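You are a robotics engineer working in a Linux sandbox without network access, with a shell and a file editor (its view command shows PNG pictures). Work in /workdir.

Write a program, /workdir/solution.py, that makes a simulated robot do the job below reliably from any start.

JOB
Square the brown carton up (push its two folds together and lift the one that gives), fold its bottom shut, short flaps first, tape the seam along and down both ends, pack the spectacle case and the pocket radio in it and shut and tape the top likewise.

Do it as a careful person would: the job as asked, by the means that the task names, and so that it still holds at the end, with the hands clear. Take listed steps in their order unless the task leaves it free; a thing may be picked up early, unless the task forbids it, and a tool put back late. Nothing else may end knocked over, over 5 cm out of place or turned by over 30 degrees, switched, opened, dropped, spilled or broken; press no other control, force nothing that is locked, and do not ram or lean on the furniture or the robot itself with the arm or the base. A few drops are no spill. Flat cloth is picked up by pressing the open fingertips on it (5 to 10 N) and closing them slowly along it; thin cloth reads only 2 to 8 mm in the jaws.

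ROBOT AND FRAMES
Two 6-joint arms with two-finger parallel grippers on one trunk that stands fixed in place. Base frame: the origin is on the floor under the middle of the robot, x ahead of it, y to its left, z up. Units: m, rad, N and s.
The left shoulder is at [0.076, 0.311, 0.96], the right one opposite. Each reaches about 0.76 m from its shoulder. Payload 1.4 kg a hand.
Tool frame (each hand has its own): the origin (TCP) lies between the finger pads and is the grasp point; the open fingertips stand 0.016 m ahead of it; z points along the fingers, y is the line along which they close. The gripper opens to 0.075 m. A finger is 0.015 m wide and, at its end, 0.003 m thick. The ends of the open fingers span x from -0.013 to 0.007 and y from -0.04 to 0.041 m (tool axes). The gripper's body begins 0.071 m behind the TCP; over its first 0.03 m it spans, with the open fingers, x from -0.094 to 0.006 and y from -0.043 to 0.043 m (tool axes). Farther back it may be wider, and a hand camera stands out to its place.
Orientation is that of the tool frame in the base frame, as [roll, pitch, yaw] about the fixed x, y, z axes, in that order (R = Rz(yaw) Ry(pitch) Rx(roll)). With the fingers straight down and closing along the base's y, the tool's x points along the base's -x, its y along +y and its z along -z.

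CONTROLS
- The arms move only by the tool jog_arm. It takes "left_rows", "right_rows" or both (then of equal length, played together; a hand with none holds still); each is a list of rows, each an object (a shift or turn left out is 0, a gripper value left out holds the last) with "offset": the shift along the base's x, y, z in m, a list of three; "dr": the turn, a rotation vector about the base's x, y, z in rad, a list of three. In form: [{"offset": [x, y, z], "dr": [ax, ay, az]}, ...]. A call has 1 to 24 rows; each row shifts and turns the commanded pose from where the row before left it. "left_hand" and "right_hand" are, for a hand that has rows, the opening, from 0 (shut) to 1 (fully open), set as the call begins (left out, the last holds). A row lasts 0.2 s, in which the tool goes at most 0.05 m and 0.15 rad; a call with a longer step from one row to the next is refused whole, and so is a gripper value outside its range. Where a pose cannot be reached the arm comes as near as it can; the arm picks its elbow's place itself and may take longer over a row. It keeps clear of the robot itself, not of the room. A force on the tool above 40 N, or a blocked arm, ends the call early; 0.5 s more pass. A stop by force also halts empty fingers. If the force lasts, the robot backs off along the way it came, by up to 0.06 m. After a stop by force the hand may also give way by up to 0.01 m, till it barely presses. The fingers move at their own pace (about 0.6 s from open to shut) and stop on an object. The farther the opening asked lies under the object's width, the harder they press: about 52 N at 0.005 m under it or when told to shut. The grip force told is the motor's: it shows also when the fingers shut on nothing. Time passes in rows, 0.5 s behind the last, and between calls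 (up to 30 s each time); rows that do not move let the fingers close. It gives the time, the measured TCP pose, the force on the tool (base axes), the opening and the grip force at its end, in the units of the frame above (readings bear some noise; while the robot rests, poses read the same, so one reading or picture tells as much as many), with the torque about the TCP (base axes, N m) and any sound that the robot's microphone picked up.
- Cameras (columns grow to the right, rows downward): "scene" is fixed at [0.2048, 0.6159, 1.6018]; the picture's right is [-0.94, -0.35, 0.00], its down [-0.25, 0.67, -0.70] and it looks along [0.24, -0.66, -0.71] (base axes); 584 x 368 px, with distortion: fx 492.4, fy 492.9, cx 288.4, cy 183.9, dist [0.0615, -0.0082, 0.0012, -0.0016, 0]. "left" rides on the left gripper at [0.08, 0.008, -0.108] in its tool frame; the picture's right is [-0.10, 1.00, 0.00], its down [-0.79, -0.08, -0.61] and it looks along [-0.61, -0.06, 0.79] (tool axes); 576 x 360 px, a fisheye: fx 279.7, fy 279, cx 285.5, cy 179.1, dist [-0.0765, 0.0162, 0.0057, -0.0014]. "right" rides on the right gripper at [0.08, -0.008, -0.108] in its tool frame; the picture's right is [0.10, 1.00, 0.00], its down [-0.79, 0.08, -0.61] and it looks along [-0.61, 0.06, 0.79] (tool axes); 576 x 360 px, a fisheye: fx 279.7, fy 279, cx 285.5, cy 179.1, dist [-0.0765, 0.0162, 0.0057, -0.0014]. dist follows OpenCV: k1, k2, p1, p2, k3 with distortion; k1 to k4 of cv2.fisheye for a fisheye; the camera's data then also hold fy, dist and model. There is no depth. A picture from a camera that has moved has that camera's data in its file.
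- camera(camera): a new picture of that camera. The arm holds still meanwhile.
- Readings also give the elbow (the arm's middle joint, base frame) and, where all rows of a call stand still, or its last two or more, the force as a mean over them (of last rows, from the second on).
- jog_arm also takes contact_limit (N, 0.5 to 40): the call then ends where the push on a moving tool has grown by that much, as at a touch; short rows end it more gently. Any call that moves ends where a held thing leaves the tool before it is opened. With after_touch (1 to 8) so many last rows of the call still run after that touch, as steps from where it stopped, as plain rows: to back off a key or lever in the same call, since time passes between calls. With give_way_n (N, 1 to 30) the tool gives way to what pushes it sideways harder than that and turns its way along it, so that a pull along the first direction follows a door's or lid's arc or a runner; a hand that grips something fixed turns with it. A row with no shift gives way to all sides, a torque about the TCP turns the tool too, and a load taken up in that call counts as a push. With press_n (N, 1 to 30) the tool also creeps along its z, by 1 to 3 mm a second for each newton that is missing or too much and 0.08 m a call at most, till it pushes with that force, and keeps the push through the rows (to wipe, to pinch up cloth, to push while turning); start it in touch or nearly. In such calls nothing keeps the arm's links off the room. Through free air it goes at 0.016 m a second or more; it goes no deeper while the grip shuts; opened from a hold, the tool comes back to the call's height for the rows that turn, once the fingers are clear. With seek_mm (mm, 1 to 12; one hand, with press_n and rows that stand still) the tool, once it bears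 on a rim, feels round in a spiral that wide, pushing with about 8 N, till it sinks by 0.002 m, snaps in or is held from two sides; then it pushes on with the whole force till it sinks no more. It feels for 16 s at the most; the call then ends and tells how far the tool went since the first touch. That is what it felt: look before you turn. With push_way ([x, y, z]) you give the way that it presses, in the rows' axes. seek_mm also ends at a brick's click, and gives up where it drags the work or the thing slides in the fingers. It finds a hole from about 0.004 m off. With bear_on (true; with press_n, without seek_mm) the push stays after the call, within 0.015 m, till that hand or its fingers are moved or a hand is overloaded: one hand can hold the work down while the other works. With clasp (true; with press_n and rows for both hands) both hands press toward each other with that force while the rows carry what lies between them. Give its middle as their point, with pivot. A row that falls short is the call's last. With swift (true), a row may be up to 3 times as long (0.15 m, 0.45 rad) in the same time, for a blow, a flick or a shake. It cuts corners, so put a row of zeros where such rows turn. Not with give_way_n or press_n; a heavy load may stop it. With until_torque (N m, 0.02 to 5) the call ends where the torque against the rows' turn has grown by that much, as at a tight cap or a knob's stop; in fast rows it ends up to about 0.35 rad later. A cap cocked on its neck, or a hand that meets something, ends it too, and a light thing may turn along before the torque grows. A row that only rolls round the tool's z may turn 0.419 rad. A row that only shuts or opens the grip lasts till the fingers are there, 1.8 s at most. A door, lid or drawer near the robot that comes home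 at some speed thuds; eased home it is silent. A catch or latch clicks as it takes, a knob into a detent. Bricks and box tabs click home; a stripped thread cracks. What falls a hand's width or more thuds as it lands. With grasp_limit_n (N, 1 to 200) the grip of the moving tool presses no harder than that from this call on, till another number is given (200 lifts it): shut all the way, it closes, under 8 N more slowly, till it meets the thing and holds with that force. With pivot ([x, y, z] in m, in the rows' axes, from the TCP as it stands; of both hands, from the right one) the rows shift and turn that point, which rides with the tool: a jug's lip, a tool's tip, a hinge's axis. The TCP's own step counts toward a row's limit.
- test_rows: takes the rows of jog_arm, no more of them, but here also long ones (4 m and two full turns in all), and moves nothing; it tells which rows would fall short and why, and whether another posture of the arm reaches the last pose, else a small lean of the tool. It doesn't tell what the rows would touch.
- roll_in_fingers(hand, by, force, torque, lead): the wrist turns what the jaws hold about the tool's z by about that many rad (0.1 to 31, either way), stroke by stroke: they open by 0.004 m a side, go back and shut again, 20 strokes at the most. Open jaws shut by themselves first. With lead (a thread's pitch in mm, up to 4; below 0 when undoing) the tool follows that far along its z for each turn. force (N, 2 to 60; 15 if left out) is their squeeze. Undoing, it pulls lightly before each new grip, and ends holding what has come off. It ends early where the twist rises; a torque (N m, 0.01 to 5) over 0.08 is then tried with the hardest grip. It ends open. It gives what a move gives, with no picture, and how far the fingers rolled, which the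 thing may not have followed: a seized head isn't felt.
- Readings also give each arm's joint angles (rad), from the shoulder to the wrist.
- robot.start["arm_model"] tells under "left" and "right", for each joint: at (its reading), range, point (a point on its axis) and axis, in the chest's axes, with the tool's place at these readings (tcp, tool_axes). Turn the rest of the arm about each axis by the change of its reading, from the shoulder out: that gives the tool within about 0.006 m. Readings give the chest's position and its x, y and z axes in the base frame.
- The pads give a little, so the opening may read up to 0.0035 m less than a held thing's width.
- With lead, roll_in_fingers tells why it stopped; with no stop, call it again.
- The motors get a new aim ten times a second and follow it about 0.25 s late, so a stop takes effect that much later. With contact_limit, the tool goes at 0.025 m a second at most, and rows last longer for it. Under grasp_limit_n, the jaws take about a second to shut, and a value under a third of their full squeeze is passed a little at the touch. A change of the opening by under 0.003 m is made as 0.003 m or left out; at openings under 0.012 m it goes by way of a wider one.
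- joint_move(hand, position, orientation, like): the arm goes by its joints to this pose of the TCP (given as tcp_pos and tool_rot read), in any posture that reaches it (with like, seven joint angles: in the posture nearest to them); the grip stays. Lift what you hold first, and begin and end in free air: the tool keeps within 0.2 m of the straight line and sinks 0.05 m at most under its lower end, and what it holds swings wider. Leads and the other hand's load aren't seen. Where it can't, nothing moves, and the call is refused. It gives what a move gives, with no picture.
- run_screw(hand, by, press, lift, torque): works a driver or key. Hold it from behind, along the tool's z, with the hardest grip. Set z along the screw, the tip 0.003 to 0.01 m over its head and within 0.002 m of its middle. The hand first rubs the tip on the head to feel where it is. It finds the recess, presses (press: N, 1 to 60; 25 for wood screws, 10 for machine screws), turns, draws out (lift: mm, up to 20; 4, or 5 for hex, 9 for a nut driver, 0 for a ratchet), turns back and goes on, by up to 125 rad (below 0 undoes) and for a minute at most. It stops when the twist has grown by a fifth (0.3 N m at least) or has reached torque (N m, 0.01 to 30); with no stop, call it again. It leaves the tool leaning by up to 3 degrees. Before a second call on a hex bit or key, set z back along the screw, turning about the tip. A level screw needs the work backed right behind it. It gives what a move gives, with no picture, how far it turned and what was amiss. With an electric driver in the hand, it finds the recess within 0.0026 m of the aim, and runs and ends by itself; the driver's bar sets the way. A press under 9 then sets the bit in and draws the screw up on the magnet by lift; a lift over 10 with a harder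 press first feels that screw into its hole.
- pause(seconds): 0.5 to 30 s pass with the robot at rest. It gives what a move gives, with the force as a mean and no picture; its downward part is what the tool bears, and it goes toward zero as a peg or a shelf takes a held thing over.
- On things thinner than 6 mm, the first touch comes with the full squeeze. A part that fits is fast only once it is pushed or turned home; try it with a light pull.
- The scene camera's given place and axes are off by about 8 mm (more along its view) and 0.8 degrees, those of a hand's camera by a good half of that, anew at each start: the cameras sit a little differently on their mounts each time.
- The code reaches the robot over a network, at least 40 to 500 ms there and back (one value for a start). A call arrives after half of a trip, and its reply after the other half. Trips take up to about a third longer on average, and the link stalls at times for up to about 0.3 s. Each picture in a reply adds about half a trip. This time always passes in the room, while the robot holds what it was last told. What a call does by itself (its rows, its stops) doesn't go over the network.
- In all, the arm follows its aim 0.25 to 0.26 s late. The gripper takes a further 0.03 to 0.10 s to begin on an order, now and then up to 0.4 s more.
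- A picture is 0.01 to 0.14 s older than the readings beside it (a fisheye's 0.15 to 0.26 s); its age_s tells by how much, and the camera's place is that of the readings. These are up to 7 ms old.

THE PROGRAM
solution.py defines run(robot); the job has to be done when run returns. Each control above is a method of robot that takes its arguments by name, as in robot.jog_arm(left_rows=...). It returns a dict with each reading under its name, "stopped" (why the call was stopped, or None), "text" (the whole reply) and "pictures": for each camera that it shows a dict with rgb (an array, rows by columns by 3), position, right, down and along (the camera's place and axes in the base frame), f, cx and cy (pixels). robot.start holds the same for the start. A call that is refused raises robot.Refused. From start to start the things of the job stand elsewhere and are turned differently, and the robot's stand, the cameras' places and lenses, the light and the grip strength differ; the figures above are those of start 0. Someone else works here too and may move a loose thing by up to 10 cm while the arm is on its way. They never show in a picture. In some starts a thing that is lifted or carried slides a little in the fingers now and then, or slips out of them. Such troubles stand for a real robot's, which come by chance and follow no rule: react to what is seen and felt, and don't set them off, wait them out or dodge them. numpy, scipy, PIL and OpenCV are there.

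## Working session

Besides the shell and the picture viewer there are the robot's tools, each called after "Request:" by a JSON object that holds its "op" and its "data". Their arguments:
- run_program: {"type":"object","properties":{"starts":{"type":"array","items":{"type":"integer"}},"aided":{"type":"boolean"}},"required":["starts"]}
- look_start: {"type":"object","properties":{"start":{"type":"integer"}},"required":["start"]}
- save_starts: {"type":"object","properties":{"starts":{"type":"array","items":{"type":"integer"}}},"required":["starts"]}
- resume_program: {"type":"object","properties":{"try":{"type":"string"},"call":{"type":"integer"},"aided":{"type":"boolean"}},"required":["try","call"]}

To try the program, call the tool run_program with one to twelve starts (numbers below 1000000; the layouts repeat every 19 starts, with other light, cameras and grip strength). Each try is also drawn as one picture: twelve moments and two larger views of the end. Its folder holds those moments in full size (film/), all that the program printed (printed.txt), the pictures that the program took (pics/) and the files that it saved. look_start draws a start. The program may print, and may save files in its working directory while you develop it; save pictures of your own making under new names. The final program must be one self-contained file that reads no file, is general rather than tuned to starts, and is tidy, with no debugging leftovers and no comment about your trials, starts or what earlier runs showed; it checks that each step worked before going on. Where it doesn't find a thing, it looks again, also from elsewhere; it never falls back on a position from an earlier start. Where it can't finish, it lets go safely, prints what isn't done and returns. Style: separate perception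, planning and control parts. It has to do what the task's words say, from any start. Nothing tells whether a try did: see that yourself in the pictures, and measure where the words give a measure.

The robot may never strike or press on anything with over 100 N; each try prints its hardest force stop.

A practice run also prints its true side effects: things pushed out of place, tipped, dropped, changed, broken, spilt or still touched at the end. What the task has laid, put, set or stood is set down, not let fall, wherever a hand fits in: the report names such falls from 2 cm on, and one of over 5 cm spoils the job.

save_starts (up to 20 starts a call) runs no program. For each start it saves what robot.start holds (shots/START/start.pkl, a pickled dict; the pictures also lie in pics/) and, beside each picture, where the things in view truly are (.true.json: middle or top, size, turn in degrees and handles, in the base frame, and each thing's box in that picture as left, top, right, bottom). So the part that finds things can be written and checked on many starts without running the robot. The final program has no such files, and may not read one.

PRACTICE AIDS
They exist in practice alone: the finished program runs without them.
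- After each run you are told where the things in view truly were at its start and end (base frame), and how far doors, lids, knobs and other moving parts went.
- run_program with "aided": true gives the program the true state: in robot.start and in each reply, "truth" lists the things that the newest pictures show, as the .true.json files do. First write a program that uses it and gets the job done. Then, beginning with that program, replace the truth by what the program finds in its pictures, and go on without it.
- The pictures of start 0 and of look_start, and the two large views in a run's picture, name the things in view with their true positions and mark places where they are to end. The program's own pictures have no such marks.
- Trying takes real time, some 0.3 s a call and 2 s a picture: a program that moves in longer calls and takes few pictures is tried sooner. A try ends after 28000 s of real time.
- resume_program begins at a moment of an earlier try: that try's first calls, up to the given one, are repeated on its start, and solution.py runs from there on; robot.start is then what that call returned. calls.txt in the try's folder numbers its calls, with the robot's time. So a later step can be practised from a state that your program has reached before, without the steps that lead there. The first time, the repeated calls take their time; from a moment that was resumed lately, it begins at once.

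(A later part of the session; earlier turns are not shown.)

```bash
cd /workdir && cat dev/src/5_*.py
```

```text
# ======================================================================================================================
# Planning
# ======================================================================================================================
@dataclass(frozen=True, eq=False)
class Aim:
    """The tool's point `at` (in its own frame) is to be at `point`, pushing with `force`."""
    point: np.ndarray
    axes: np.ndarray
    force: np.ndarray = field(default_factory=ZERO.copy)
    at: np.ndarray = field(default_factory=TIP.copy)

    def pose(self):
        return self.point - self.axes @ self.at, self.axes

    def moved(self, shift, force=ZERO):
        return Aim(self.point + shift, self.axes, force, self.at)


def poses_of(aims):
    return tuple(map(np.array, zip(*(aim.pose() for aim in aims))))


def room(spheres, boxes, other=None):
    """The free distance round each sphere: to the table, the trunk, the boxes and the other arm's spheres."""
    centres = spheres[..., :3]
    free = np.minimum(centres[..., 2] - TABLE, box_distance(centres, boxes + [TRUNK]))
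    if other is not None:
        free = np.minimum(free, sphere_distance(centres, other) - np.minimum(1.5 * spheres[..., 3], 0.025))
    return free - spheres[..., 3]


def route(arm, start, goal, shape, boxes, other):
    """Joint angles to pass through on the way to the goal, or None. Near its ends the way may be as tight as they."""
    levers = np.array([0.45, 0.45, 0.35, 0.2, 0.2, 0.08])
    steps = np.linspace(0, 1, 17)[:, None]
    rng = np.random.default_rng(0)

    def far(a, b):
        return norm((a - b) * levers)

    def free(q):
        return room(arm.spheres(q, shape), boxes, other).min(-1)

    at_start, at_goal = free(start) - 0.002, free(goal) - 0.002

    def clear(q):
        need = np.minimum(0.03, np.minimum(at_start + 0.15 * far(q, start), at_goal + 0.15 * far(q, goal)))
        return (free(q) >= need) & (arm.solve(*arm.pose(q))[1] > 0)

    def joined(a, b):
        return clear(a[..., None, :] + (b - a)[..., None, :] * steps[1:-1]).all(-1)

    if joined(start, goal):
        return [goal]
    firsts = seconds = np.empty((0, 6))
    for spread in (0.2, 0.35, 0.5, 0.6, 0.8, 0.8):
        vias = start + (goal - start) * rng.random((200, 1)) + spread * rng.normal(size=(200, 6))
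        vias = np.clip(vias, arm.LOW + 0.1, arm.HIGH - 0.1)
        vias = vias[clear(vias)]
        out, home = joined(start, vias), joined(goal, vias)
        if (out & home).any():
            vias = vias[out & home]
            return [vias[np.argmin(far(vias, start) + far(vias, goal))], goal]
        firsts, seconds = np.vstack([firsts, vias[out]]), np.vstack([seconds, vias[home]])
        if len(firsts) and len(seconds):
            length = far(firsts, start)[:, None] + far(firsts[:, None], seconds) + far(seconds, goal)
            i, j = np.unravel_index(np.argsort(length, axis=None)[:120], length.shape)
            good = np.flatnonzero(joined(firsts[i], seconds[j]))
            if len(good):
                return [firsts[i[good[0]]], seconds[j[good[0]]], goal]
    return None


def viewpoint(hand, target, wanted, boxes, other):
    """An aim from which the hand's camera has the target in the free part of its picture, near the wanted place."""
    arm, place, shape = ARMS[hand], camera_mount(hand)[0], hand_spheres(OPEN)

    def poses(p):
        eye = wanted + p[:, :3]
        sight = unit(target - eye)
        axes = frame(sight, unit(arm.base - target) * [1, 1, 0] - 0.5 * UP) @ about(2, p[:, 3]) @ about(1, 0.3 + p[:, 4])
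        return eye - axes @ place, axes

    def score(p):
        q, margin = arm.solve(*poses(p))
        ease = np.minimum(margin / 0.2, room(arm.spheres(q, shape), boxes, other).min(-1) / 0.045)
        return np.minimum(ease, 1) - 2 * norm(p[:, :3]) - 0.05 * np.abs(p[:, 3]) - 6 * p[:, 4] ** 2

    tcp, axes = poses(maximise(score, np.zeros(5), [0.05, 0.05, 0.05, 0.5, 0.06])[1][None])
    return Aim(tcp[0], axes[0], at=ZERO)


def ease(hand, tcp, axes, scenes, shape, other=None):
    """How easily a hand takes a row of poses, each among its own boxes: 1 is ample, below 0 it cannot."""
    q, margin = ARMS[hand].solve(tcp, axes)
    spheres = ARMS[hand].spheres(q, shape)
    free = np.stack([room(spheres[..., k, :, :], boxes, other) for k, boxes in enumerate(scenes)], -2)
    from_tips = np.r_[norm((shape[:, :3] - TIP) * [1, 0, 1]), np.ones(len(Arm.LINK_RADII))]
    return np.minimum(np.minimum(margin / 0.35, (free / np.minimum(0.25 * from_tips, 0.02)).min(-1)), 1.2)


def overall(eases):
    return eases.min(-1) + 0.1 * eases.mean(-1)


ATTITUDES = np.array([tool(yaw, tilt, roll) for yaw in range(0, 360, 20) for tilt in (10, 28, 46, 64, 80)
                      for roll in range(0, 360, 30)])


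def attitude(hand, points, shares, scenes, other=None, tilt=90):
    """The easiest axes for a shut hand whose tip goes through the points, as a function of the share of the way."""
    points, shape = np.array(points), hand_spheres(0)

    def rate(axes):
        eases = ease(hand, points - axes @ TIP, axes, scenes, shape, other)
        return overall(eases - 3 * np.maximum(cos(tilt) + axes[..., 2, 2], 0))

    def varied(seed, p, shares):
        return turned(p[..., None, 3:] * (2 * np.clip(shares, 0, 1)[:, None] - 1)) @ turned(p[..., None, :3]) @ seed

    seeds = ATTITUDES[:, None].repeat(len(points), 1)
    seeds = seeds[np.argsort(-ARMS[hand].solve(points - seeds @ TIP, seeds)[1].min(-1))[:300]]
    scores, best = rate(seeds), []
    for _ in range(3):
        seed = seeds[np.argmax(scores), 0]
        scores[(seeds[:, 0] * seed).sum((1, 2)) > 2.2] = -np.inf
        best.append((*maximise(lambda p: rate(varied(seed, p, shares)) - 0.15 * norm(p[:, 3:]), np.zeros(6),
                               [0.2] * 3 + [0.12] * 3), seed))
    score, p, seed = max(best, key=lambda found: found[0])
    note('attitude', hand, score)
    return (lambda share: varied(seed, p, [share])[0]), score


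def footing(carton, world):
    """How well a carton is placed: 1 if it is well on the table and clear of the other things, below 0 if it is not."""
    hull = carton.hull()[0]
    inside = carton.x - world.front - (0.06 if carton.lying or carton.shut else np.abs(hull.axes[0]) @ hull.half)
    return min(inside, *(plan_distance(hull, box) for box in world.surroundings())) / 0.018


class Squaring:
    """The aims that raise the walls of a lying carton: the left hand backs its left fold, the right drives the other."""
    TIP_CORNERS = lattice((-0.013, 0.007), (-0.003, 0.003), 0.016)

    def __init__(self, carton):
        self.carton, self.along = carton, carton.along
        self.left_fold = carton.place + TABLE * UP - (HALF_LENGTH + HALF_WIDTH * cos(carton.corner)) * self.along
        for self.left_swing in (10, -8, -18):
            if ARMS['left'].solve(*self.backing(0).pose())[1] > 0.4:
                break
        for self.right_swing in (0, 10, 20, 30):
            if ARMS['right'].solve(*self.ramping(12, 0.03).pose())[1] > 0.25:
                break

    def right_fold(self, corner):
        return self.left_fold + 2 * (HALF_LENGTH + HALF_WIDTH * cos(corner)) * self.along + 2 * HALF_WIDTH * sin(corner) * UP

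    def raised(self, corner):
        """The carton with its left fold where it is and its walls at another angle."""
        place = self.left_fold + (HALF_LENGTH + HALF_WIDTH * cos(corner)) * self.along
        return replace(self.carton.at(place, self.carton.yaw), corner=corner)

    def nudge(self, point, side, swing, tilt, lean, force):
        """The tips' lowest corner is at the point's height and their leading corner over it."""
        axes = tool(self.carton.yaw + 90 - side * swing, tilt) @ about(0, np.radians(side * lean))
        corners = self.TIP_CORNERS @ axes.T
        leading = corners[np.argmax(corners @ (side * self.along + 0.3 * UP))]
        return Aim(point - [leading[0], leading[1], corners[:, 2].min()] + axes @ TIP, axes, force)

    def backing(self, corner, off=0.0, up=0.0, force=ZERO):
        point = self.left_fold - off * self.along + up * UP
        return self.nudge(point, 1, self.left_swing, 5, np.interp(corner, [20, 90], [33, 42]), force)

    def prising(self, corner, off=0.0, up=0.002, force=ZERO):
        """The tips' corner on the right fold, low enough for a push toward the left fold to lift it."""
        share = np.clip((corner - 15) / 30, 0, 1)
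        point = self.right_fold(corner) + off * self.along + (up - 0.005 * min(1, corner / 10)) * UP
        return self.nudge(point, -1, 30 * (1 - share), 28 + 4 * share, 15 + 27 * share, force)

    def ramping(self, corner, off=0.0, up=0.0, force=ZERO):
        """The sloping back of the shut fingers under the raised right fold."""
        lean, back = np.interp(corner, [12, 95, 125], [28, 0, -5]), heading(self.carton.yaw - self.right_swing)
        axes = frame(-UP * cos(lean) - back * sin(lean) + (0.3 + self.right_swing / 150) * self.carton.across, back)
        point = self.right_fold(corner) + (off + 0.002) * self.along + (2 * CARD + up) * UP
        return Aim(point, axes, force, np.array([-0.031, 0, -0.001]))

    def ease(self, boxes):
        stations = {'left': [self.backing(0, 0.02), self.backing(90)],
                    'right': [self.prising(0, 0.02), self.prising(14, 0.035), self.ramping(12, 0.025), self.ramping(50),
                              self.ramping(90), self.ramping(135)]}
        worst = np.inf
        for hand, aims in stations.items():
            q, margin = ARMS[hand].solve(*poses_of(aims))
            spheres = ARMS[hand].spheres(q, hand_spheres(0))
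            free = box_distance(spheres[..., :3], boxes + [TRUNK]) - spheres[..., 3]
            worst = min(worst, margin.min() / 0.25, free.min() / 0.015)
        return min(worst, 1) + (self.left_swing - self.right_swing) / 300


def squaring_place(world):
    """The nearest place at which the flat carton can be squared with ease."""
    carton, boxes = world.carton, world.surroundings()

    def rate(x, y, yaw):
        there = carton.at((x, y), yaw)
        way = norm(there.place - carton.place) + 0.003 * abs(yaw - carton.yaw)
        return min(Squaring(there).ease(boxes), footing(there, world)) - 0.8 * way

    score, best = maximise(lambda p: np.array([rate(*row) for row in p]), [min(carton.x, 0.48), carton.y, -90],
                           [0.025, 0.03, 8], 40, 6)
    note('squaring place', score, best, rate(carton.x, carton.y, carton.yaw), Squaring(carton.at(best, best[2])).left_swing, Squaring(carton.at(best, best[2])).right_swing)
    return carton if rate(carton.x, carton.y, carton.yaw) > score - 0.3 else carton.at(best, best[2])


@dataclass(frozen=True, eq=False)
class Grasp:
    """How the tool sits on a kind of thing: the TCP and the tool's axes in the thing's own frame."""
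    kind: type
    point: np.ndarray
    axes: np.ndarray

    def in_tool(self, points):
        return (points - self.point) @ self.axes

    def shape(self):
        """Spheres round the hand and the thing, in the tool frame."""
        spheres = self.kind.own_spheres()
        spheres[:, :3] = self.in_tool(spheres[:, :3])
        return np.vstack([hand_spheres(self.kind.width), spheres])

    def on(self, thing, up=0.0, force=ZERO):
        """The aim that holds the thing where it is, or above that."""
        return Aim(thing.centre + up * UP, thing.axes @ self.axes, force, self.in_tool(ZERO))


CARRYING = Grasp(Gun, ZERO, tool(0, 20))
TAPING = Grasp(Gun, ZERO, tool(0, 10, 180))


class Seam:
    """The way of the tape over a standing carton, from its right end to its left.

    A station is the roller's place along the carton and above its top, and the dip of the gun's nose.
    """
    WALL, OVER, LOW = END + Gun.ROLLER_RADIUS, Gun.ROLLER_RADIUS, -0.045
    START = [(0.175, -0.01, 80), (0.155, LOW, 80), (WALL, LOW, 80), (WALL, 0.0, 80), (0.07, OVER, 72)]
    MIDDLE = [(0.03, OVER, 52), (-0.02, OVER, 40)]
    FINISH = [(-0.07, OVER, 35), (-0.11, OVER, 30), (-WALL, -0.01, 28), (-WALL, LOW, 28), (-WALL, LOW, 56)]

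    def __init__(self, carton):
        self.carton, self.along = carton, carton.along
        self.tilt = np.interp(norm((carton.top - ARMS['left'].base) * [1, 1, 0]) + 0.3 * (carton.top[2] - 0.905),
                              [0.58, 0.7], [38, 60])

    def rolling(self, along, up, dip, push=0.0, lift=0.0, grasp=TAPING):
        gun = frame(-self.carton.across, self.along * cos(dip) - UP * sin(dip))
        return Aim(self.carton.top + along * self.along + up * UP, gun @ grasp.axes, push * self.along + lift * UP,
                   grasp.in_tool(Gun.ROLLER))

    def pressing(self, up=0.0, force=ZERO):
        """The left hand's open fingers on both long flaps."""
        return Aim(self.carton.top - 0.025 * self.along + up * UP, tool(self.carton.yaw, self.tilt), force)

    def swept(self, stations):
        """Spheres round the right arm and the gun at the stations."""
        q = ARMS['right'].solve(*poses_of([self.rolling(*station) for station in stations]))[0]
        return ARMS['right'].spheres(q, TAPING.shape()).reshape(-1, 4)

    def ease(self, boxes):
        aims = [self.rolling(*station) for station in self.START + self.MIDDLE + self.FINISH]
        taping = ease('right', *poses_of(aims), [boxes] * len(aims), TAPING.shape())
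        pressing = ease('left', *poses_of([self.pressing(), self.pressing(0.07)]), [boxes] * 2, hand_spheres(0.05),
                        self.swept(self.START[:-1]))
        return min(taping.min(), pressing.min())

    def steadying(self, boxes):
        """Where the left fingertips can hold the carton down, near its middle and clear of the tape gun's finish."""
        carton, other, shape = self.carton, self.swept(self.FINISH), hand_spheres(0)

        def aims(p):
            offsets = np.clip(p[:, :2], [-0.085, 0], [0.07, 0.06])
            points = carton.top + offsets @ np.array([self.along, carton.across]) + 0.002 * UP
            return points, tool(carton.yaw + p[:, 2], p[:, 3], p[:, 4]), np.abs(offsets) @ [1.5, 4]

        def rate(p):
            points, axes, aside = aims(p)
            eases = ease('left', (points - axes @ TIP)[:, None], axes[:, None], [boxes + carton.hull()], shape, other)
            return np.minimum(eases[:, 0], 1) - aside - 0.3 * axes[:, 2, 2]

        score, best = max((maximise(rate, [-0.04, 0.03, swing, 45, roll], [0.04, 0.03, 25, 12, 35], 80, 10)
                           for swing, roll in ((-30, 0), (-50, 60), (-50, -60))), key=lambda found: found[0])
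        points, axes, _ = aims(best[None])
        note('steadying', score, best)
        return Aim(points[0], axes[0])


class Stroke(namedtuple('Stroke', 'wall side angle force')):
    """A fingertip's push on a flap: how far aside from its middle, to which angle and how hard."""

    def angle_at(self, carton, share):
        return np.interp(share, [0, 1], [carton.flaps[self.wall], self.angle])

    def touch(self, carton, share, off=0.0):
        """The fingertip's place at a share of the stroke, and the flap's normal."""
        angle = self.angle_at(carton, share)
        point, normal = carton.on_flap(self.wall, angle, np.interp(angle, [60, 135], [0.06, 0.052]), self.side)
        return point + off * normal, normal


def folding_attitude(hand, carton, strokes, boxes, other=None):
    """A hand's attitude for its stroke. Unless the other hand's spheres are given, it keeps to its half of the carton."""
    shares, offs = (0, 0, 0.25, 0.5, 0.75, 1), (0.025, 0.004, 0.004, 0.004, 0.004, 0.004)
    if other is None:
        boxes = boxes + [Box(carton.centre - SIDES[hand] * 0.092 * carton.along, carton.axes, np.array([0.1, 0.14, 0.4]))]
    stages = [carton.folded({s.wall: s.angle_at(carton, share) for s in strokes.values()}) for share in shares]
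    points = [strokes[hand].touch(carton, share, off)[0] for share, off in zip(shares, offs)]
    return attitude(hand, points, shares, [stage.parts() + boxes for stage in stages], other)


FOLDING_YAW = -80.0


def taping_place(carton, world):
    """Where, and how turned, the standing carton is best taped; its flaps are folded at the same place."""
    boxes = world.surroundings(Gun.name)
    shut = carton.folded(dict.fromkeys(range(4), 90))

    def rate(x, y, yaw):
        there = shut.at((x, y), yaw)
        placing = min(footing(there, world), footing(shut.at((x, y), FOLDING_YAW), world), (x - world.front - 0.07) / 0.02)
        return min(Seam(there).ease(boxes), placing, 1) - 1.5 * np.hypot(x - 0.44, y + 0.14) - 0.005 * abs(yaw + 47)

    score, best = maximise(lambda p: np.array([rate(*row) for row in p]), [0.45, -0.16, -47], [0.025, 0.04, 6], 32, 5)
    note('taping place', score, best)
    return carton.at(best, best[2])


def parking_place(gun, work, world):
    """Where the tape gun can be laid down from the carrying grasp and taken in the taping grasp, clear of the work."""
    boxes, body = world.surroundings(Gun.name), Gun.own_spheres()[:, :3]

    def rate(x, y, yaw):
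        there = gun.at((x, y), yaw)
        aims = [grasp.on(there, up) for grasp in (CARRYING, TAPING) for up in (0, 0.09)]
        way = np.array([body @ yawed(on.yaw).T + on.centre for on in (gun.toward(there, t) for t in (0.3, 0.6, 1))])
        clear = min((norm((way[-1] - work.place)[:, :2]).min() - 0.17) / 0.05, box_distance(way, boxes).min() / 0.04,
                    (x - world.front - 0.04) / 0.05)
        eases = ease('right', *poses_of(aims), [boxes] * len(aims), hand_spheres(0.055))
        return min(eases.min(), clear, 1) - norm(there.place - gun.place) - 0.002 * abs(yaw - gun.yaw)

    score, best = maximise(lambda p: np.array([rate(*row) for row in p]), [gun.x, gun.y - 0.03, 55], [0.03, 0.04, 15], 40, 6)
    note('parking place', score, best)
    return gun.at(best, best[2])


class Packing:
    """How the left hand stands an item in the carton: toward its right end, clear of the left flap's sweep.

    The item is gripped near that end, so that the hand's camera fits in too, and leans so that the fingers do.
    """
    BERTHS = {Case: (0.028, 0.023, 10, 0.038), Radio: (0.042, -0.032, -10, 0.025)}

    def __init__(self, kind, turn=0):
        self.kind, self.turn = kind, turn
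        self.along, self.across, self.lean, ahead = self.BERTHS[kind]
        self.grasp = Grasp(kind, ahead * heading(turn) + (kind.half[2] - 0.013) * UP, tool(turn, 38))

    def way(self, carton):
        """The item over the flaps, within them, and in its place."""
        stations = ((self.kind.half[0] - 0.093, 0.6, 0.187), (self.along, 0.8, 0.135), (self.along, 1, 2 * CARD + 0.002))
        return [self.kind(*(carton.place + along * carton.along + share * self.across * carton.across)[:2],
                          carton.yaw + self.turn, TABLE + up, share * self.lean * cos(self.turn))
                for along, share, up in stations]

    def ease(self, stations, boxes):
        aims = [self.grasp.on(item) for item in stations]
        return ease('left', *poses_of(aims), [boxes] * len(aims), hand_spheres(self.kind.width + 0.01)).min()


def packing_for(item, world):
    """The way round in which the item is more easily taken."""
    stations, boxes = [item, replace(item, base=item.base + 0.08)], world.surroundings(item.name)
    note('packing for', [Packing(type(item), turn).ease(stations, boxes) for turn in (0, 180)])
    return max((Packing(type(item), turn) for turn in (0, 180)), key=lambda packing: packing.ease(stations, boxes))


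def packing_place(carton, world):
    """Where the open carton is within easy reach of the left hand."""
    boxes = world.surroundings()

    def rate(x, y, yaw):
        there = carton.at((x, y), yaw)
        reach = min(Packing(kind).ease(Packing(kind).way(there), boxes) for kind in Packing.BERTHS)
        return min(reach, footing(there, world), 1) - 1.5 * np.hypot(x - 0.44, y + 0.12) - 0.005 * abs(yaw + 55)

    score, best = maximise(lambda p: np.array([rate(*row) for row in p]), [0.42, -0.14, -55], [0.04, 0.05, 10], 48, 6)
    note('packing place', score, best)
    return carton.at(best, best[2])
```

```bash
cd /workdir && cat dev/src/6_*.py dev/src/8_*.py
```

```text
# ======================================================================================================================
# Control
# ======================================================================================================================
class Arms:
    """Drives the soft arms. Their commands lead the aims by what the wanted force, the load and friction take."""
    MOST_BIAS = np.array([0.04, 0.04, 0.04, 0.1, 0.1, 0.1])

    def __init__(self, robot, calibration):
        self.robot, self.calibration, self.reading = robot, calibration, robot.start
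        self.command = {hand: read_pose(self.reading, hand) for hand in HANDS}
        self.aim = {hand: Aim(*self.pose(hand), at=ZERO) for hand in HANDS}
        self.bias = {hand: np.zeros(6) for hand in HANDS}
        self.load = {hand: None for hand in HANDS}
        self.sounds = ''

    def pose(self, hand):
        offsets, shift = self.calibration.offsets(hand)
        tcp, axes = ARMS[hand].pose(read_joints(self.reading, hand) + offsets)
        return tcp + shift, axes

    def point(self, hand, at=TIP):
        tcp, axes = self.pose(hand)
        return tcp + axes @ at

    def joints(self, hand):
        return ARMS[hand].solve(*self.pose(hand))[0]

    def gap(self, hand):
        return self.reading[hand + '_finger_gap']

    def shape(self, hand, gap=0.0):
        """Spheres round the hand and what it carries, in the tool frame."""
        return self.load[hand].shape() if self.load[hand] else hand_spheres(max(gap, self.gap(hand)))

    def spheres(self, hand):
        return ARMS[hand].spheres(self.joints(hand), self.shape(hand))

    def call(self, control, **arguments):
        reply = getattr(self.robot, control)(**arguments)
        if 'left_tcp_pos' in reply:
            self.reading = reply
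        self.sounds += str(reply.get('heard', ''))
        return reply

    def wait(self, seconds):
        self.call('pause', seconds=seconds)

    def follow(self, paths, step, **options):
        """Takes the commands of the hands through their lists of poses, in rows of at most `step`."""
        rows = {hand: [] for hand in paths}
        last = {hand: self.command[hand] for hand in paths}
        for poses in zip(*paths.values()):
            moves = [(tcp - last[hand][0], turn_between(last[hand][1], axes)) for hand, (tcp, axes) in zip(paths, poses)]
            count = int(max(max(norm(shift) / step, norm(turn) / 0.145) for shift, turn in moves)) + 1
            for hand, (shift, turn) in zip(paths, moves):
                rows[hand] += [{'offset': (shift / count).tolist(), 'dr': (turn / count).tolist()}] * count
            last = dict(zip(paths, poses))
        for first in range(0, max(map(len, rows.values())), 24):
            reply = self.call('jog_arm', **{hand + '_rows': rows[hand][first:first + 24] for hand in rows}, **options)
            if reply['stopped'] or any('out of reach' in key for key in reply):
                for hand in HANDS if reply['stopped'] else paths:
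                    self.command[hand] = read_pose(self.reading, hand)
                raise Halted(reply['stopped'] or 'a pose was out of reach')
        self.command.update(last)

    def lead(self, hand, aim):
        """The command that brings the tool to an aim."""
        arm, load = ARMS[hand], self.load[hand]
        offsets, shift = self.calibration.offsets(hand)
        q = arm.solve(*aim.moved(-shift).pose())[0]
        ahead = self.bias[hand] - offsets + arm.lead(q, aim.at, aim.force)
        if load:
            ahead = ahead + arm.lead(q, load.in_tool(load.kind.MASS_CENTRE), load.kind.WEIGHT * UP)
        return arm.pose(np.clip(q + ahead, arm.LOW + 0.01, arm.HIGH - 0.01))

    def send(self, aims, step=0.02, **options):
        """Moves each hand through its list of aims. Gives how far each is off its last aim."""
        self.aim.update({hand: path[-1] for hand, path in aims.items()})
        self.follow({hand: [self.lead(hand, aim) for aim in path] for hand, path in aims.items()}, step, **options)
        return {hand: self.point(hand, path[-1].at) - path[-1].point for hand, path in aims.items()}

    def learn(self, hand, excused=ZERO):
        """Takes most of the hand's error into its commands, but for the part that is due to what it touches."""
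        wanted = ARMS[hand].solve(*self.aim[hand].moved(excused).pose())[0]
        self.bias[hand] = np.clip(self.bias[hand] + 0.7 * (wanted - self.joints(hand)), -self.MOST_BIAS, self.MOST_BIAS)

    def sweep(self, aims_at, values, step=0.02):
        """Moves the hands through the aims that a function gives them for each of the values."""
        stations = [aims_at(value) for value in values]
        return self.send({hand: [aims[hand] for aims in stations] for hand in stations[0]}, step)

    def track(self, aims_at, values, step=0.02, feel=ZERO):
        """Sweeps and learns; in the direction `feel` the hands' places are left to what they touch."""
        errors = self.sweep(aims_at, values, step)
        for hand, error in errors.items():
            self.learn(hand, feel * (error @ feel))
        return errors

    def reach(self, aims, step=0.02, within=0.003):
        """Goes straight to one aim for each hand, in free air, and trims."""
        for _ in range(3):
            errors = self.track(lambda _: aims, range(2), step)
            if max(norm(error) for error in errors.values()) < within:
                break

    def grip(self, hand, gap, rows=5, **options):
        self.follow({hand: [self.command[hand]] * rows}, 0.01, **{hand + '_hand': gap / OPEN}, **options)

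    def travel(self, hand, aim, boxes, gap=None):
        """Goes to an aim round the boxes and the other arm; the fingers go to `gap` on the way."""
        arm, here = ARMS[hand], self.joints(hand)
        goal, margin = arm.solve(*aim.pose())
        way = route(arm, here, goal, self.shape(hand, gap or 0.0), boxes, self.spheres(OTHER[hand]))
        if margin < 0 or way is None:
            raise Trouble(f'the {hand} hand finds no way to {aim.point.round(2)}')
        path = []
        for there in way:
            tcp, axes = arm.pose(np.linspace(here, there, 11))
            rows = max(norm(np.diff(tcp, axis=0)).max() / 0.04, norm(turn_between(axes[:-1], axes[1:])).max() / 0.125)
            path += [Aim(*arm.pose(q), at=ZERO) for q in np.linspace(here, there, int(10 * rows) + 2)[1:]]
            here = there
        self.bias[hand] = np.zeros(6)
        self.send({hand: path[:-1] + [aim]}, 0.048, **({} if gap is None else {hand + '_hand': gap / OPEN}))


class Eyes:
    """Takes the pictures and keeps the world up to date with them."""

    def __init__(self, arms, world):
        self.arms, self.world, self.calibration, self.tints = arms, world, arms.calibration, {}

    def view(self, name, picture, reading):
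        joints = {hand: read_joints(reading, hand) for hand in HANDS}
        robot = np.vstack([ARMS[hand].spheres(joints[hand], self.arms.shape(hand)) for hand in HANDS])
        view = View(name, picture, joints.get(name), robot, self.tints.get(name))
        self.tints[name] = view.tint
        return self.calibration.correct(view)

    def shoot(self, names=HANDS + ('scene',)):
        self.arms.wait(0.5)
        return [self.view(name, self.arms.call('camera', camera=name)['pictures'][name], self.arms.reading)
                for name in names]

    def first_views(self):
        """New views and those from the start; the open fingers in them tell where the hands' cameras sit."""
        start = self.arms.robot.start
        views = self.shoot()
        views += [self.view(name, picture, start) for name, picture in start['pictures'].items()]
        for hand in HANDS:
            self.calibration.mount[hand] = mount_shift(hand, [view for view in views if view.name == hand])
        return [self.calibration.correct(view) for view in views]

    def survey(self, views):
        """Looks for all things anywhere on the table. Tells whether those of the job were found."""
        things = [search(views, Carton(0.48, -0.2, -90, corner=2), (0.2, 0.35, 90))[0],
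                  search(views, Gun(0.48, -0.45, 0), (0.2, 0.45, 180))[0]]
        for view in views:
            if view.name in HANDS:
                align(view, things)
        things = [sighting.thing for sighting in self.calibration.fit(views, things, [], (14, 10, 7, 5, 3, 3))]
        views = [self.calibration.correct(view) for view in views]
        radio = search(views, Radio(0.48, 0.15, 0), (0.2, 0.3, 90))[0]
        things += [radio, search(views, Case(radio.x, radio.y, radio.yaw), (0.2, 0.2, 90))[0]]
        sightings = self.calibration.fit(views, things, [])
        carton, gun, radio, case = (sighting.thing for sighting in sightings)
        tray = search(views, Tray(*(radio.place + case.place)[:2] / 2, case.yaw), (0.06, 0.06, 30))[0]
        leaflet = search(views, Leaflet(0.7, -0.15, -90), (0.18, 0.3, 40))[0]
        carton = carton.at(carton.place, wrap(carton.yaw + 90, 180) - 90)
        for thing in (carton, gun.at(gun.place, wrap(gun.yaw)), radio, case, tray, leaflet):
            self.world.put(thing)
        self.world.front = front_edge(views)
        note('survey', [s.agreement for s in sightings], self.world.things, self.world.front)
        return all(sighting.agreement > 0.45 for sighting in sightings)

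    def locate(self, name, views):
        """Fits a thing where it should be, else near there. Tells whether it was found."""
        thing, screens = self.world.things[name], self.world.obstacles(name)
        for spread in (None, (0.12, 0.12, 35)):
            views = [self.calibration.correct(view) for view in views]
            guess = search(views, thing, spread)[0] if spread else thing
            sighting = self.calibration.fit(views, [guess], screens, (20, 14, 9, 6, 4, 3))[0]
            note('locate', name, sighting.agreement, sighting.doubt, sighting.thing)
            if sighting.agreement > 0.6 and sighting.doubt < 0.006:
                self.world.put(sighting.thing)
                return True
        return False


# ======================================================================================================================
# The job
# ======================================================================================================================
class Job(Worker):
    """The steps of the job, made of the skills."""

    def square_up(self):
        for _ in range(4):
            target = squaring_place(self.world)
            if target.apart(self.world.carton) < 0.01:
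                break
            self.drag(target)
            self.check(Carton.name)
        self.prise(20)
        self.check(Carton.name)
        self.erect(4)
        self.check(Carton.name)

    def stand_up(self):
        standing = replace(self.world.carton, lying=False)
        self.work = taping_place(standing, self.world)
        self.tip_over(standing.at(self.work.place, FOLDING_YAW), 0.033, 0.0)
        self.check(Carton.name)

    def stand_open(self):
        self.tip_over(packing_place(replace(self.world.carton, lying=False), self.world), 0.033, 0.0)
        self.check(Carton.name)

    def fold_bottom(self):
        self.fold({'left': Stroke(LEFT, 0, 146, 3), 'right': Stroke(RIGHT, 0, 146, 3)})
        self.let_go(*HANDS)
        self.world.put(self.world.carton.folded({LEFT: 87, RIGHT: 87}))
        self.shift(self.work, False)
        self.fold({'left': Stroke(FAR, -0.018, 90, 4.5), 'right': Stroke(NEAR, 0.018, 90, 4.5)})
        self.let_go(*HANDS)
        self.world.put(self.world.carton.folded({NEAR: 53, FAR: 53}))

    def fold_top(self):
        self.work = taping_place(self.world.carton, self.world)
        self.shift(self.work, True)
        self.fold({'left': Stroke(LEFT, 0, 146, 3), 'right': Stroke(RIGHT, -0.033, 97, 3)})
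        self.let_go('left')
        self.world.put(self.world.carton.folded({LEFT: 87}))
        self.fold({'left': Stroke(FAR, -0.04, 90, 4.5)})
        self.let_go('right')
        self.fold({'right': Stroke(NEAR, 0.04, 90, 4.5)})
        self.let_go(*HANDS)
        self.world.put(self.world.carton.folded({NEAR: 53, FAR: 53}))

    def park_gun(self):
        self.gun_home = self.check(Gun.name)
        self.move_gun(parking_place(self.gun_home, self.work, self.world))

    def seal(self):
        gun = self.take('right', TAPING, 200)
        self.arms.send({'right': [TAPING.on(gun, 0.1)]})
        self.tape()
        self.go({'right': TAPING.on(gun, 0.1)})
        self.lay('right', gun)
        self.check(Carton.name)

    def turn_over(self):
        carton = self.world.carton
        lying = Carton(carton.x, carton.y, FOLDING_YAW, shut=True)
        self.tip_over(lying.at(carton.place - 0.02 * lying.across, FOLDING_YAW), 0.04, -0.02)
        self.check(Carton.name)

    def steps(self):
        return [('finding the things', self.survey), ('squaring the carton up', self.square_up),
                ('standing it bottom up', self.stand_up), ('folding the bottom shut', self.fold_bottom),
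                ('laying the tape gun ready', self.park_gun), ('taping the bottom', self.seal),
                ('turning the carton over', self.turn_over), ('standing it on its bottom', self.stand_open),
                ('packing the spectacle case', lambda: self.pack(Case.name)),
                ('packing the pocket radio', lambda: self.pack(Radio.name)), ('folding the top shut', self.fold_top),
                ('taping the top', self.seal), ('putting the tape gun back', lambda: self.move_gun(self.gun_home))]


def run(robot):
    job = Job(robot)
    for name, step in job.steps():
        note('STEP', name)
        step()
```

```bash
cd /workdir && cat dev/src/7_*.py
```

```text
# ======================================================================================================================
# Skills
# ======================================================================================================================
class Worker:
    """The single things that the robot can do at this table. Each looks before it touches and checks what came of it."""

    def __init__(self, robot):
        self.world, self.arms = World(), Arms(robot, Calibration())
        self.eyes = Eyes(self.arms, self.world)
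        self.holding = {}

    # ---------------------------------------------------------------------------------------------- going and looking
    def go(self, aims, gap=None, boxes=None):
        """Takes the hands to their aims, first the one whose aim is freer of the other arm."""
        def freedom(hand):
            spheres = ARMS[hand].spheres(ARMS[hand].solve(*aims[hand].pose())[0], self.arms.shape(hand))
            return room(spheres, [], self.arms.spheres(OTHER[hand]))[spheres[:, 2] > TABLE + 0.06].min()

        for hand in sorted(aims, key=freedom, reverse=True):
            self.arms.travel(hand, aims[hand], boxes or self.world.obstacles(), gap)

    def survey(self):
        unseen = [span((0.2, -0.9, 0.7), (1.2, 0.6, 0.81)), span((0.57, -0.9, 0.7), (1.2, 0.6, 1.01))]
        views = []
        for eyes, targets in ((((0.27, 0.15, 1.15), (0.27, -0.42, 1.15)), (0.03, -0.4)),
                              (((0.33, 0.0, 1.1), (0.35, -0.6, 1.1)), (0.12, -0.55)),
                              (((0.35, 0.33, 1.1), (0.3, -0.22, 1.12)), (0.22, -0.22))):
            for hand, eye, y in zip(HANDS, eyes, targets):
                aim = viewpoint(hand, np.array([0.5, y, TABLE]), np.array(eye), unseen, self.arms.spheres(OTHER[hand]))
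                self.go({hand: aim}, OPEN, unseen)
            views += self.eyes.shoot() if views else self.eyes.first_views()
            if self.eyes.survey(views):
                return
        raise Trouble('not all things of the job were found')

    def lookout(self, hand, thing, offset):
        """An aim from which the hand's camera sees a thing; the offset is ahead, outward and up from it."""
        eye = thing.centre + np.multiply(offset, [1, -SIDES[hand], 1])
        return viewpoint(hand, thing.centre, eye, self.world.obstacles() + thing.hull(), self.arms.spheres(OTHER[hand]))

    def inspect(self, name):
        """Finds a thing anew, with the free hands' cameras taken to one pair of good viewpoints after another."""
        thing = self.world.things[name]
        free = [hand for hand in HANDS if hand not in self.holding and not self.arms.load[hand]]
        for offset in ((-0.17, 0.2, 0.24), (-0.05, 0.24, 0.2), (-0.2, 0.13, 0.32)):
            for hand in free:
                if abs(thing.y - ARMS[hand].base[1]) < 0.65:
                    self.go({hand: self.lookout(hand, thing, offset)})
            if self.eyes.locate(name, self.eyes.shoot()):
                return
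        raise Trouble(f'the {name} is not to be seen as it should be')

    def check(self, name):
        """Finds a thing anew, from where the cameras are if that will do. Gives it."""
        if not self.eyes.locate(name, self.eyes.shoot()):
            self.inspect(name)
        return self.world.things[name]

    def approach(self, name, plan, gap):
        """Takes the hands to the first aims of a plan for a thing, anew if the thing proves to be elsewhere.

        The plan gives those aims and the rest of itself; this gives that rest.
        """
        confirmed = None
        for _ in range(5):
            thing = self.world.things[name]
            aims, rest = plan(thing)
            self.go(aims, gap)
            if self.holding or self.eyes.locate(name, self.eyes.shoot()) or thing is confirmed:
                if thing.apart(self.world.things[name]) < 0.02:
                    return rest
            else:
                self.inspect(name)
                confirmed = self.world.things[name]
        raise Trouble(f'the {name} does not stay where it is')

    # ---------------------------------------------------------------------------------------------------- squaring up
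    def drag(self, target):
        """Slides the flat carton to a place under two fingertips."""
        def spot(hand, carton):
            return carton.place + SIDES[hand] * 0.12 * carton.along + (TABLE + 3 * CARD) * UP

        def plan(carton):
            boxes = self.world.surroundings()
            axes = {hand: attitude(hand, [spot(hand, carton) + 0.05 * UP, spot(hand, carton), spot(hand, target)],
                                   [0, 0, 1], [boxes] * 3, tilt=30)[0] for hand in HANDS}
            return {hand: Aim(spot(hand, carton) + 0.05 * UP, axes[hand](0)) for hand in HANDS}, axes

        def aims_at(share, up=0.0, force=6.0):
            return {hand: Aim(spot(hand, carton.toward(target, share)) + up * UP, axes[hand](share), -force * UP)
                    for hand in HANDS}

        axes = self.approach(Carton.name, plan, 0.0)
        carton = self.world.carton
        self.arms.reach(aims_at(0, 0.015, 0), within=0.005)
        self.arms.sweep(aims_at, [0, 0], 0.012)
        shares = [*np.linspace(0, 1, 2 + int(carton.apart(target) / 0.03)), 1]
        for first, last in zip(shares, shares[1:]):
            self.arms.track(aims_at, np.linspace(first, last, 4)[1:], feel=UP)
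        self.arms.sweep(lambda up: aims_at(1, up, 0), [0, 0.05])
        self.world.put(carton.toward(target, 1))

    def prise(self, push):
        """Pushes the flat carton's folds together till the right one lifts, and lets it sink back as far as it will."""
        def plan(carton):
            squaring = Squaring(carton)
            return {'left': squaring.backing(0, 0.018, 0.04), 'right': squaring.prising(0, 0.018, 0.04)}, None

        def beside(off, force=0.0):
            return {'left': squaring.backing(0, off, 0, force * along - 3 * UP),
                    'right': squaring.prising(0, off, 0, -force * along - 3 * UP)}

        def pushing(corner):
            force = np.interp(corner, [12, 25, 45], [push, 11, 6])
            way = unit(squaring.left_fold + 0.08 * along - squaring.right_fold(corner))
            return {'left': squaring.backing(corner, force=force * along - 3 * UP),
                    'right': squaring.prising(corner, force=force * way)}

        def easing(corner):
            return {'left': squaring.backing(30, force=2 * along - 3 * UP),
                    'right': squaring.prising(corner, 0.004 + 0.02 * (45 - corner) / 30)}

        self.approach(Carton.name, plan, 0.0)
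        squaring, along = Squaring(self.world.carton), self.world.carton.along
        self.arms.reach({hand: aim.moved(0.012 * UP) for hand, aim in beside(0.018).items()})
        self.arms.sweep(beside, [0.018], 0.012)
        self.arms.sweep(lambda force: beside(0, force), [6], 0.008)
        self.arms.sweep(pushing, [2], 0.01)
        self.arms.sweep(pushing, np.linspace(2, 14, 8))
        self.arms.sweep(pushing, np.linspace(16, 45, 14))
        self.arms.sweep(easing, np.linspace(42, 14, 8))
        self.arms.send({'left': [squaring.backing(20, 0.012, 0.002), squaring.backing(20, 0.018, 0.04)],
                        'right': [squaring.prising(14, 0.035), squaring.prising(14, 0.035, 0.04)]})
        self.world.put(squaring.raised(11))

    def erect(self, seconds):
        """Raises the walls past square and holds them there, so that they spring back to square."""
        def plan(carton):
            squaring = Squaring(carton)
            return {'left': squaring.backing(carton.corner, 0.018, 0.04),
                    'right': squaring.ramping(carton.corner, 0.03, 0.01)}, None

        def raising(corner):
            push = np.interp(corner, [12, 45, 90, 110, 125], [8, 4, 3, 1, 0])
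            down = np.interp(corner, [12, 30, 70, 90, 125], [0, 1, 3, 4, 5])
            return {'left': squaring.backing(corner, force=(push + 1) * along - 3 * UP),
                    'right': squaring.ramping(corner, force=-push * along - down * UP)}

        self.approach(Carton.name, plan, 0.0)
        corner, along, squaring = self.world.carton.corner, self.world.carton.along, Squaring(self.world.carton)
        self.arms.reach({'left': squaring.backing(corner, 0.012, 0.012), 'right': squaring.ramping(corner, 0.02)})
        self.arms.send({'left': [squaring.backing(corner, 0.012, 0, -3 * UP)]}, 0.012)
        self.arms.sweep(raising, [corner], 0.01)
        self.arms.sweep(raising, np.linspace(corner, 106, 2 + int((106 - corner) / 4)))
        self.arms.send({'left': [squaring.backing(90, 0.012, 0.002), squaring.backing(90, 0.035, 0.035)]})
        self.world.put(squaring.raised(106))
        self.go({'left': self.lookout('left', squaring.raised(135), (-0.15, 0.26, 0.24))},
                boxes=self.world.surroundings() + self.world.carton.parts())
        self.arms.send({'right': [raising(corner)['right'] for corner in np.linspace(108, 140, 11)]})
        self.arms.wait(seconds)
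        self.arms.send({'right': [squaring.ramping(corner, force=-UP) for corner in np.linspace(135, 110, 6)]
                        + [squaring.ramping(110 - back, 0.0007 * back, 0.0007 * back) for back in range(4, 41, 5)]})
        self.world.put(squaring.raised(90))

    # ------------------------------------------------------------------------------ moving the carton between two tips
    def clasp(self, way, stops, force, lift):
        """Takes the carton between two fingertips on its end walls and moves them along a way.

        For a carton and a share of the move, `way` gives the point between the tips, their yaw and the carton's boxes.
        """
        def spot(hand, carton, share, half):
            middle, yaw, _ = way(carton, share)
            return middle + SIDES[hand] * half * heading(yaw)

        def plan(carton):
            shares, offs = (0, 0, 0.35, 0.7, 1, 1), (0.035, 0.005, 0.005, 0.005, 0.005, 0.035)
            scenes = [way(carton, share)[2] + self.world.surroundings() for share in shares]
            points = {hand: [spot(hand, carton, share, END + off) for share, off in zip(shares, offs)] for hand in HANDS}
            axes = {hand: attitude(hand, points[hand], shares, scenes)[0] for hand in HANDS}
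            return {hand: Aim(points[hand][0], axes[hand](0)) for hand in HANDS}, axes

        def aims_at(share, off=0.0):
            along, aims = heading(way(carton, share)[1]), {}
            for hand, side in SIDES.items():
                bearing_up = lift * (0 < share < 1) * UP
                aims[hand] = Aim(spot(hand, carton, share, half + off), axes[hand](share),
                                 (bearing_up - side * force * along) * (off == 0), tip_toward(axes[hand](share), -side * along))
            return aims

        axes = self.approach(Carton.name, plan, 0.0)
        carton, half, reached = self.world.carton, END, 0
        self.arms.reach(aims_at(0, 0.02), within=0.01)
        self.arms.reach(aims_at(0, 0.007), within=0.004)
        for share in [0, 0, *stops]:
            errors = self.arms.sweep(aims_at, np.linspace(reached, share, 4)[1:])
            along, reached = heading(way(carton, share)[1]), share
            wider = (errors['right'] - errors['left']) @ along / 2
            half += wider
            note('clasp', share, half, errors['left'], errors['right'])
            if abs(half - END) > 0.012:
                raise Trouble('the carton is not between the fingertips')
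            for hand, side in SIDES.items():
                self.arms.learn(hand, side * wider * along)
        self.arms.sweep(lambda off: aims_at(1, off), [1e-4, 0.015, 0.035])

    def shift(self, target, packed):
        """Moves the standing carton to another place: just off the table if it is empty, else sliding."""
        def way(carton, share):
            there = carton.toward(target, np.interp(share, [0.2, 0.8], [0, 1]))
            rise = 0 if packed else np.interp(share, [0, 0.2, 0.8, 1], [0.02, 0.03, 0.03, 0.019])
            return there.centre + rise * UP, there.yaw, there.hull()

        stops = np.linspace(0.2, 0.8, 2 + int(self.world.carton.apart(target) / 0.025))
        self.clasp(way, [*stops, 0.8, 1], 5.0 if packed else 3.0, 0.0 if packed else 0.35)
        self.world.put(self.world.carton.toward(target, 1))

    def tip_over(self, target, toward, up):
        """Lifts the carton by a point off its middle, so that it swings a quarter turn away from the robot.

        The point lies `toward` the robot and `up` from the middle; `target` is the carton as it is to be then.
        """
        def way(carton, share):
            start = carton.centre - toward * carton.across + up * UP
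            end = target.centre + up * target.across + (toward - 0.002) * UP
            reach = np.hypot(toward + (carton.depth if carton.lying else SIDE), start[2] - TABLE)
            moved = np.interp(share, [0.1, 0.8], [0, 1])
            middle, yaw = start + moved * (end - start), carton.toward(target, moved).yaw
            middle[2] = np.interp(share, [0, 0.6, 0.8, 1], [start[2], *[TABLE + reach + 0.014] * 2, end[2]])
            return middle, yaw, [Box(middle, yawed(yaw), np.array([END, 0.16, 0.16]))]

        self.clasp(way, np.linspace(0, 1, 11)[1:], 3.0, 0.35)
        self.world.put(target)

    # -------------------------------------------------------------------------------------------------------- folding
    def fold(self, strokes):
        """Each of these hands pushes a flap in with its fingertips and stays on it."""
        def plan(carton):
            axes = {}
            for hand in strokes:
                other = self.arms.spheres(OTHER[hand]) if OTHER[hand] in self.holding else None
                axes[hand] = folding_attitude(hand, carton, strokes, self.world.surroundings(), other)[0]
            return {hand: Aim(strokes[hand].touch(carton, 0, 0.025)[0], axes[hand](0)) for hand in strokes}, axes

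        def aim(hand, share, off=0.0):
            point, normal = strokes[hand].touch(carton, share, off)
            force = strokes[hand].force * np.interp(share, [0, 0.25], [0.3, 1]) * (off == 0)
            return Aim(point, axes[hand](share), -force * normal, tip_toward(axes[hand](share), -normal))

        axes = self.approach(Carton.name, plan, 0.0)
        carton = self.world.carton
        self.arms.reach({hand: aim(hand, 0, 0.012) for hand in strokes}, within=0.004)
        shares = [0, *np.linspace(0, 1, 2 + int(max(s.angle - carton.flaps[s.wall] for s in strokes.values()) / 11)), 1]
        for first, last in zip(shares, shares[1:]):
            errors = self.arms.track(lambda share: {hand: aim(hand, share) for hand in strokes},
                                     np.linspace(first, last, 4)[1:])
            for hand in strokes:
                back = [aim(hand, share, 0.001).moved(0.012 * UP) for share in np.linspace(last, last / 3, 10)]
                self.holding[hand] = back + [back[-1].moved((carton.centre[2] + 0.142 - back[-1].point[2]) * UP)]
            lag = max(errors[hand] @ stroke.touch(carton, last)[1] for hand, stroke in strokes.items())
            note('fold', last, *errors.values())
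            if lag > (0.008 if first == 1 else 0.025):
                raise Trouble('a flap does not fold')
        self.world.put(carton.folded({stroke.wall: stroke.angle for stroke in strokes.values()}))

    def let_go(self, *hands):
        """Takes the hands off what they hold, back the way they came."""
        self.arms.send({hand: self.holding.pop(hand) for hand in hands})

    # ------------------------------------------------------------------------------------------- taking and laying down
    def take(self, hand, grasp, squeeze):
        """Grips a thing and lifts it a little."""
        kind = grasp.kind
        self.approach(kind.name, lambda thing: ({hand: grasp.on(thing, 0.08)}, None), min(kind.width + 0.035, OPEN))
        thing = self.world.things[kind.name]
        self.arms.reach({hand: grasp.on(thing, 0.04)})
        self.arms.reach({hand: grasp.on(thing)}, 0.012, 0.004)
        self.arms.grip(hand, 0.0, 8, grasp_limit_n=squeeze)
        note('gap', self.arms.gap(hand))
        if abs(self.arms.gap(hand) - kind.width) > 0.006:
            raise Trouble(f'the {kind.name} is not in the fingers as it should be')
        self.arms.load[hand] = grasp
        del self.world.things[kind.name]
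        self.arms.track(lambda up: {hand: grasp.on(thing, up)}, [0, 0.015, 0.03], 0.01)
        return thing

    def lay(self, hand, thing):
        """Lowers the thing in the hand on to its place from a little above that, and opens the fingers."""
        grasp = self.arms.load[hand]
        self.arms.reach({hand: grasp.on(thing, 0.015)}, 0.012, 0.004)
        self.arms.send({hand: [grasp.on(thing), grasp.on(thing, 0, -thing.WEIGHT * UP)]}, 0.005)
        self.arms.load[hand] = None
        self.arms.send({hand: [grasp.on(thing, -0.002)]}, 0.005)
        self.arms.grip(hand, thing.width + (0.03 if isinstance(thing, Gun) else 0.01))
        self.world.put(thing)
        self.arms.send({hand: [grasp.on(thing, 0.01), grasp.on(thing, 0.08)]}, 0.015)

    def move_gun(self, target):
        """Carries the tape gun to another place, low over the table."""
        gun = self.take('right', CARRYING, 200)
        self.arms.track(lambda share: {'right': CARRYING.on(gun.toward(target, share), 0.03)}, np.linspace(0, 1, 9))
        self.lay('right', target)

    def pack(self, name):
        packing = packing_for(self.world.things[name], self.world)
        grasp = packing.grasp
        item = self.take('left', grasp, 25)
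        self.arms.send({'left': [grasp.on(item, 0.08)]})
        self.approach(Carton.name, lambda carton: ({'left': grasp.on(packing.way(carton)[0])}, None), None)
        over, within, there = packing.way(self.world.carton)
        for aim in (grasp.on(over), grasp.on(within), grasp.on(there, 0.055)):
            self.arms.reach({'left': aim}, within=0.004)
        self.lay('left', there)
        self.arms.send({'left': [grasp.on(within), grasp.on(over)]})
        del self.world.things[name]

    # --------------------------------------------------------------------------------------------------------- taping
    def tape(self):
        """Draws tape from the gun in the right hand up the carton's right end, along its seam and down its left end."""
        def roll(*stations, feel=ZERO, step=0.01):
            """Rolls through the stations; along `feel` the following ones are moved to where the carton proves to be."""
            nonlocal felt
            error = arms.track(lambda station: {'right': seam.rolling(*station).moved(felt, seam.rolling(*station).force)},
                               stations * (2 if len(stations) == 1 else 1), step, feel)['right']
            felt = felt + feel * np.clip(error @ feel, -0.008, 0.008)
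            note('roll', stations[-1], error @ seam.carton.axes, felt @ seam.carton.axes, arms.sounds)

        arms, felt, wall, over, low = self.arms, ZERO, Seam.WALL, Seam.OVER, Seam.LOW
        self.go({'right': Seam(self.world.carton).rolling(0.19, 0.0, 80)})
        self.approach(Carton.name, lambda carton: ({'left': Seam(carton).pressing(0.075)}, None), 0.05)
        seam, along = Seam(self.world.carton), self.world.carton.along
        arms.reach({'left': seam.pressing(0.055)})
        for up, force in ((0.04, 1), (0.025, 5), (0.007, 8)):
            arms.send({'left': [seam.pressing(up, -force * UP)] * 2}, 0.01)
        error = arms.send({'left': [seam.pressing(0.003, 1.5 * along - 11 * UP)]})['left']
        self.holding['left'] = [seam.pressing(0, -4 * UP), seam.pressing(0.02), seam.pressing(0.03).moved(-0.04 * along)]
        self.world.put(seam.carton.folded(dict.fromkeys(range(4), 90)))
        note('pressing', error @ seam.carton.axes)

        arms.sounds = ''
        for station in ((0.17, -0.02, 80), (0.155, low, 80), (0.145, low, 80), (0.135, low, 80)):
            roll(station, step=0.02)
        for force in (2, 3.5, 4.5):
            roll((wall, low, 80, -force), feel=along, step=0.007)
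        for up in (-0.035, -0.022, -0.01):
            roll((wall, up, 80, -4.5, 1), feel=along)
        roll((wall, -0.005, 80, -2, 1), (wall, 0.004, 78, -1, 1), (0.119, over, 76, -1, 0), (0.105, over, 74, -1, -2),
             (0.1, over, 74, -1, -4), feel=UP)
        for place in (0.085, 0.07):
            roll((place, over, 72, -1, -6), feel=UP)

        steadying = Seam(self.world.carton).steadying(self.world.surroundings())
        self.let_go('left')
        self.go({'left': steadying.moved(0.06 * seam.carton.across + 0.02 * UP)}, 0.0)
        for place, dip in ((0.05, 62), (0.03, 52), (0.005, 45), (-0.02, 40), (-0.045, 37), (-0.07, 35)):
            roll((place, over, dip, -1, -7), feel=UP)
        arms.reach({'left': steadying.moved(0.02 * UP)}, within=0.01)
        arms.send({'left': [steadying.moved(ZERO, -force * UP) for force in (2, 10)]}, 0.01)
        self.holding['left'] = [steadying, steadying.moved(0.03 * UP)]
        for place, dip in ((-0.09, 33), (-0.105, 31)):
            roll((place, over, dip, -1, -5), feel=UP)
        roll((-0.11, over, 30, -1, -2), (-0.12, 0.011, 30, -1, -1), (-0.128, 0.002, 29, 0, -1), (-0.127, -0.008, 28, 1, -1))
        for up, force in ((-0.01, 3), (-0.02, 4.5), (-0.033, 4.5), (low, 4.5)):
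            roll((-wall, up, 28, force, -1), feel=along)
        for dip in (36, 44, 52, 56):
            roll((-wall, low, dip, 3.5, -1), feel=along)
        roll((-wall, low, 56), (-0.15, -0.04, 56), (-0.16, 0.0, 56), (-0.16, 0.05, 56))
        self.let_go('left')
```

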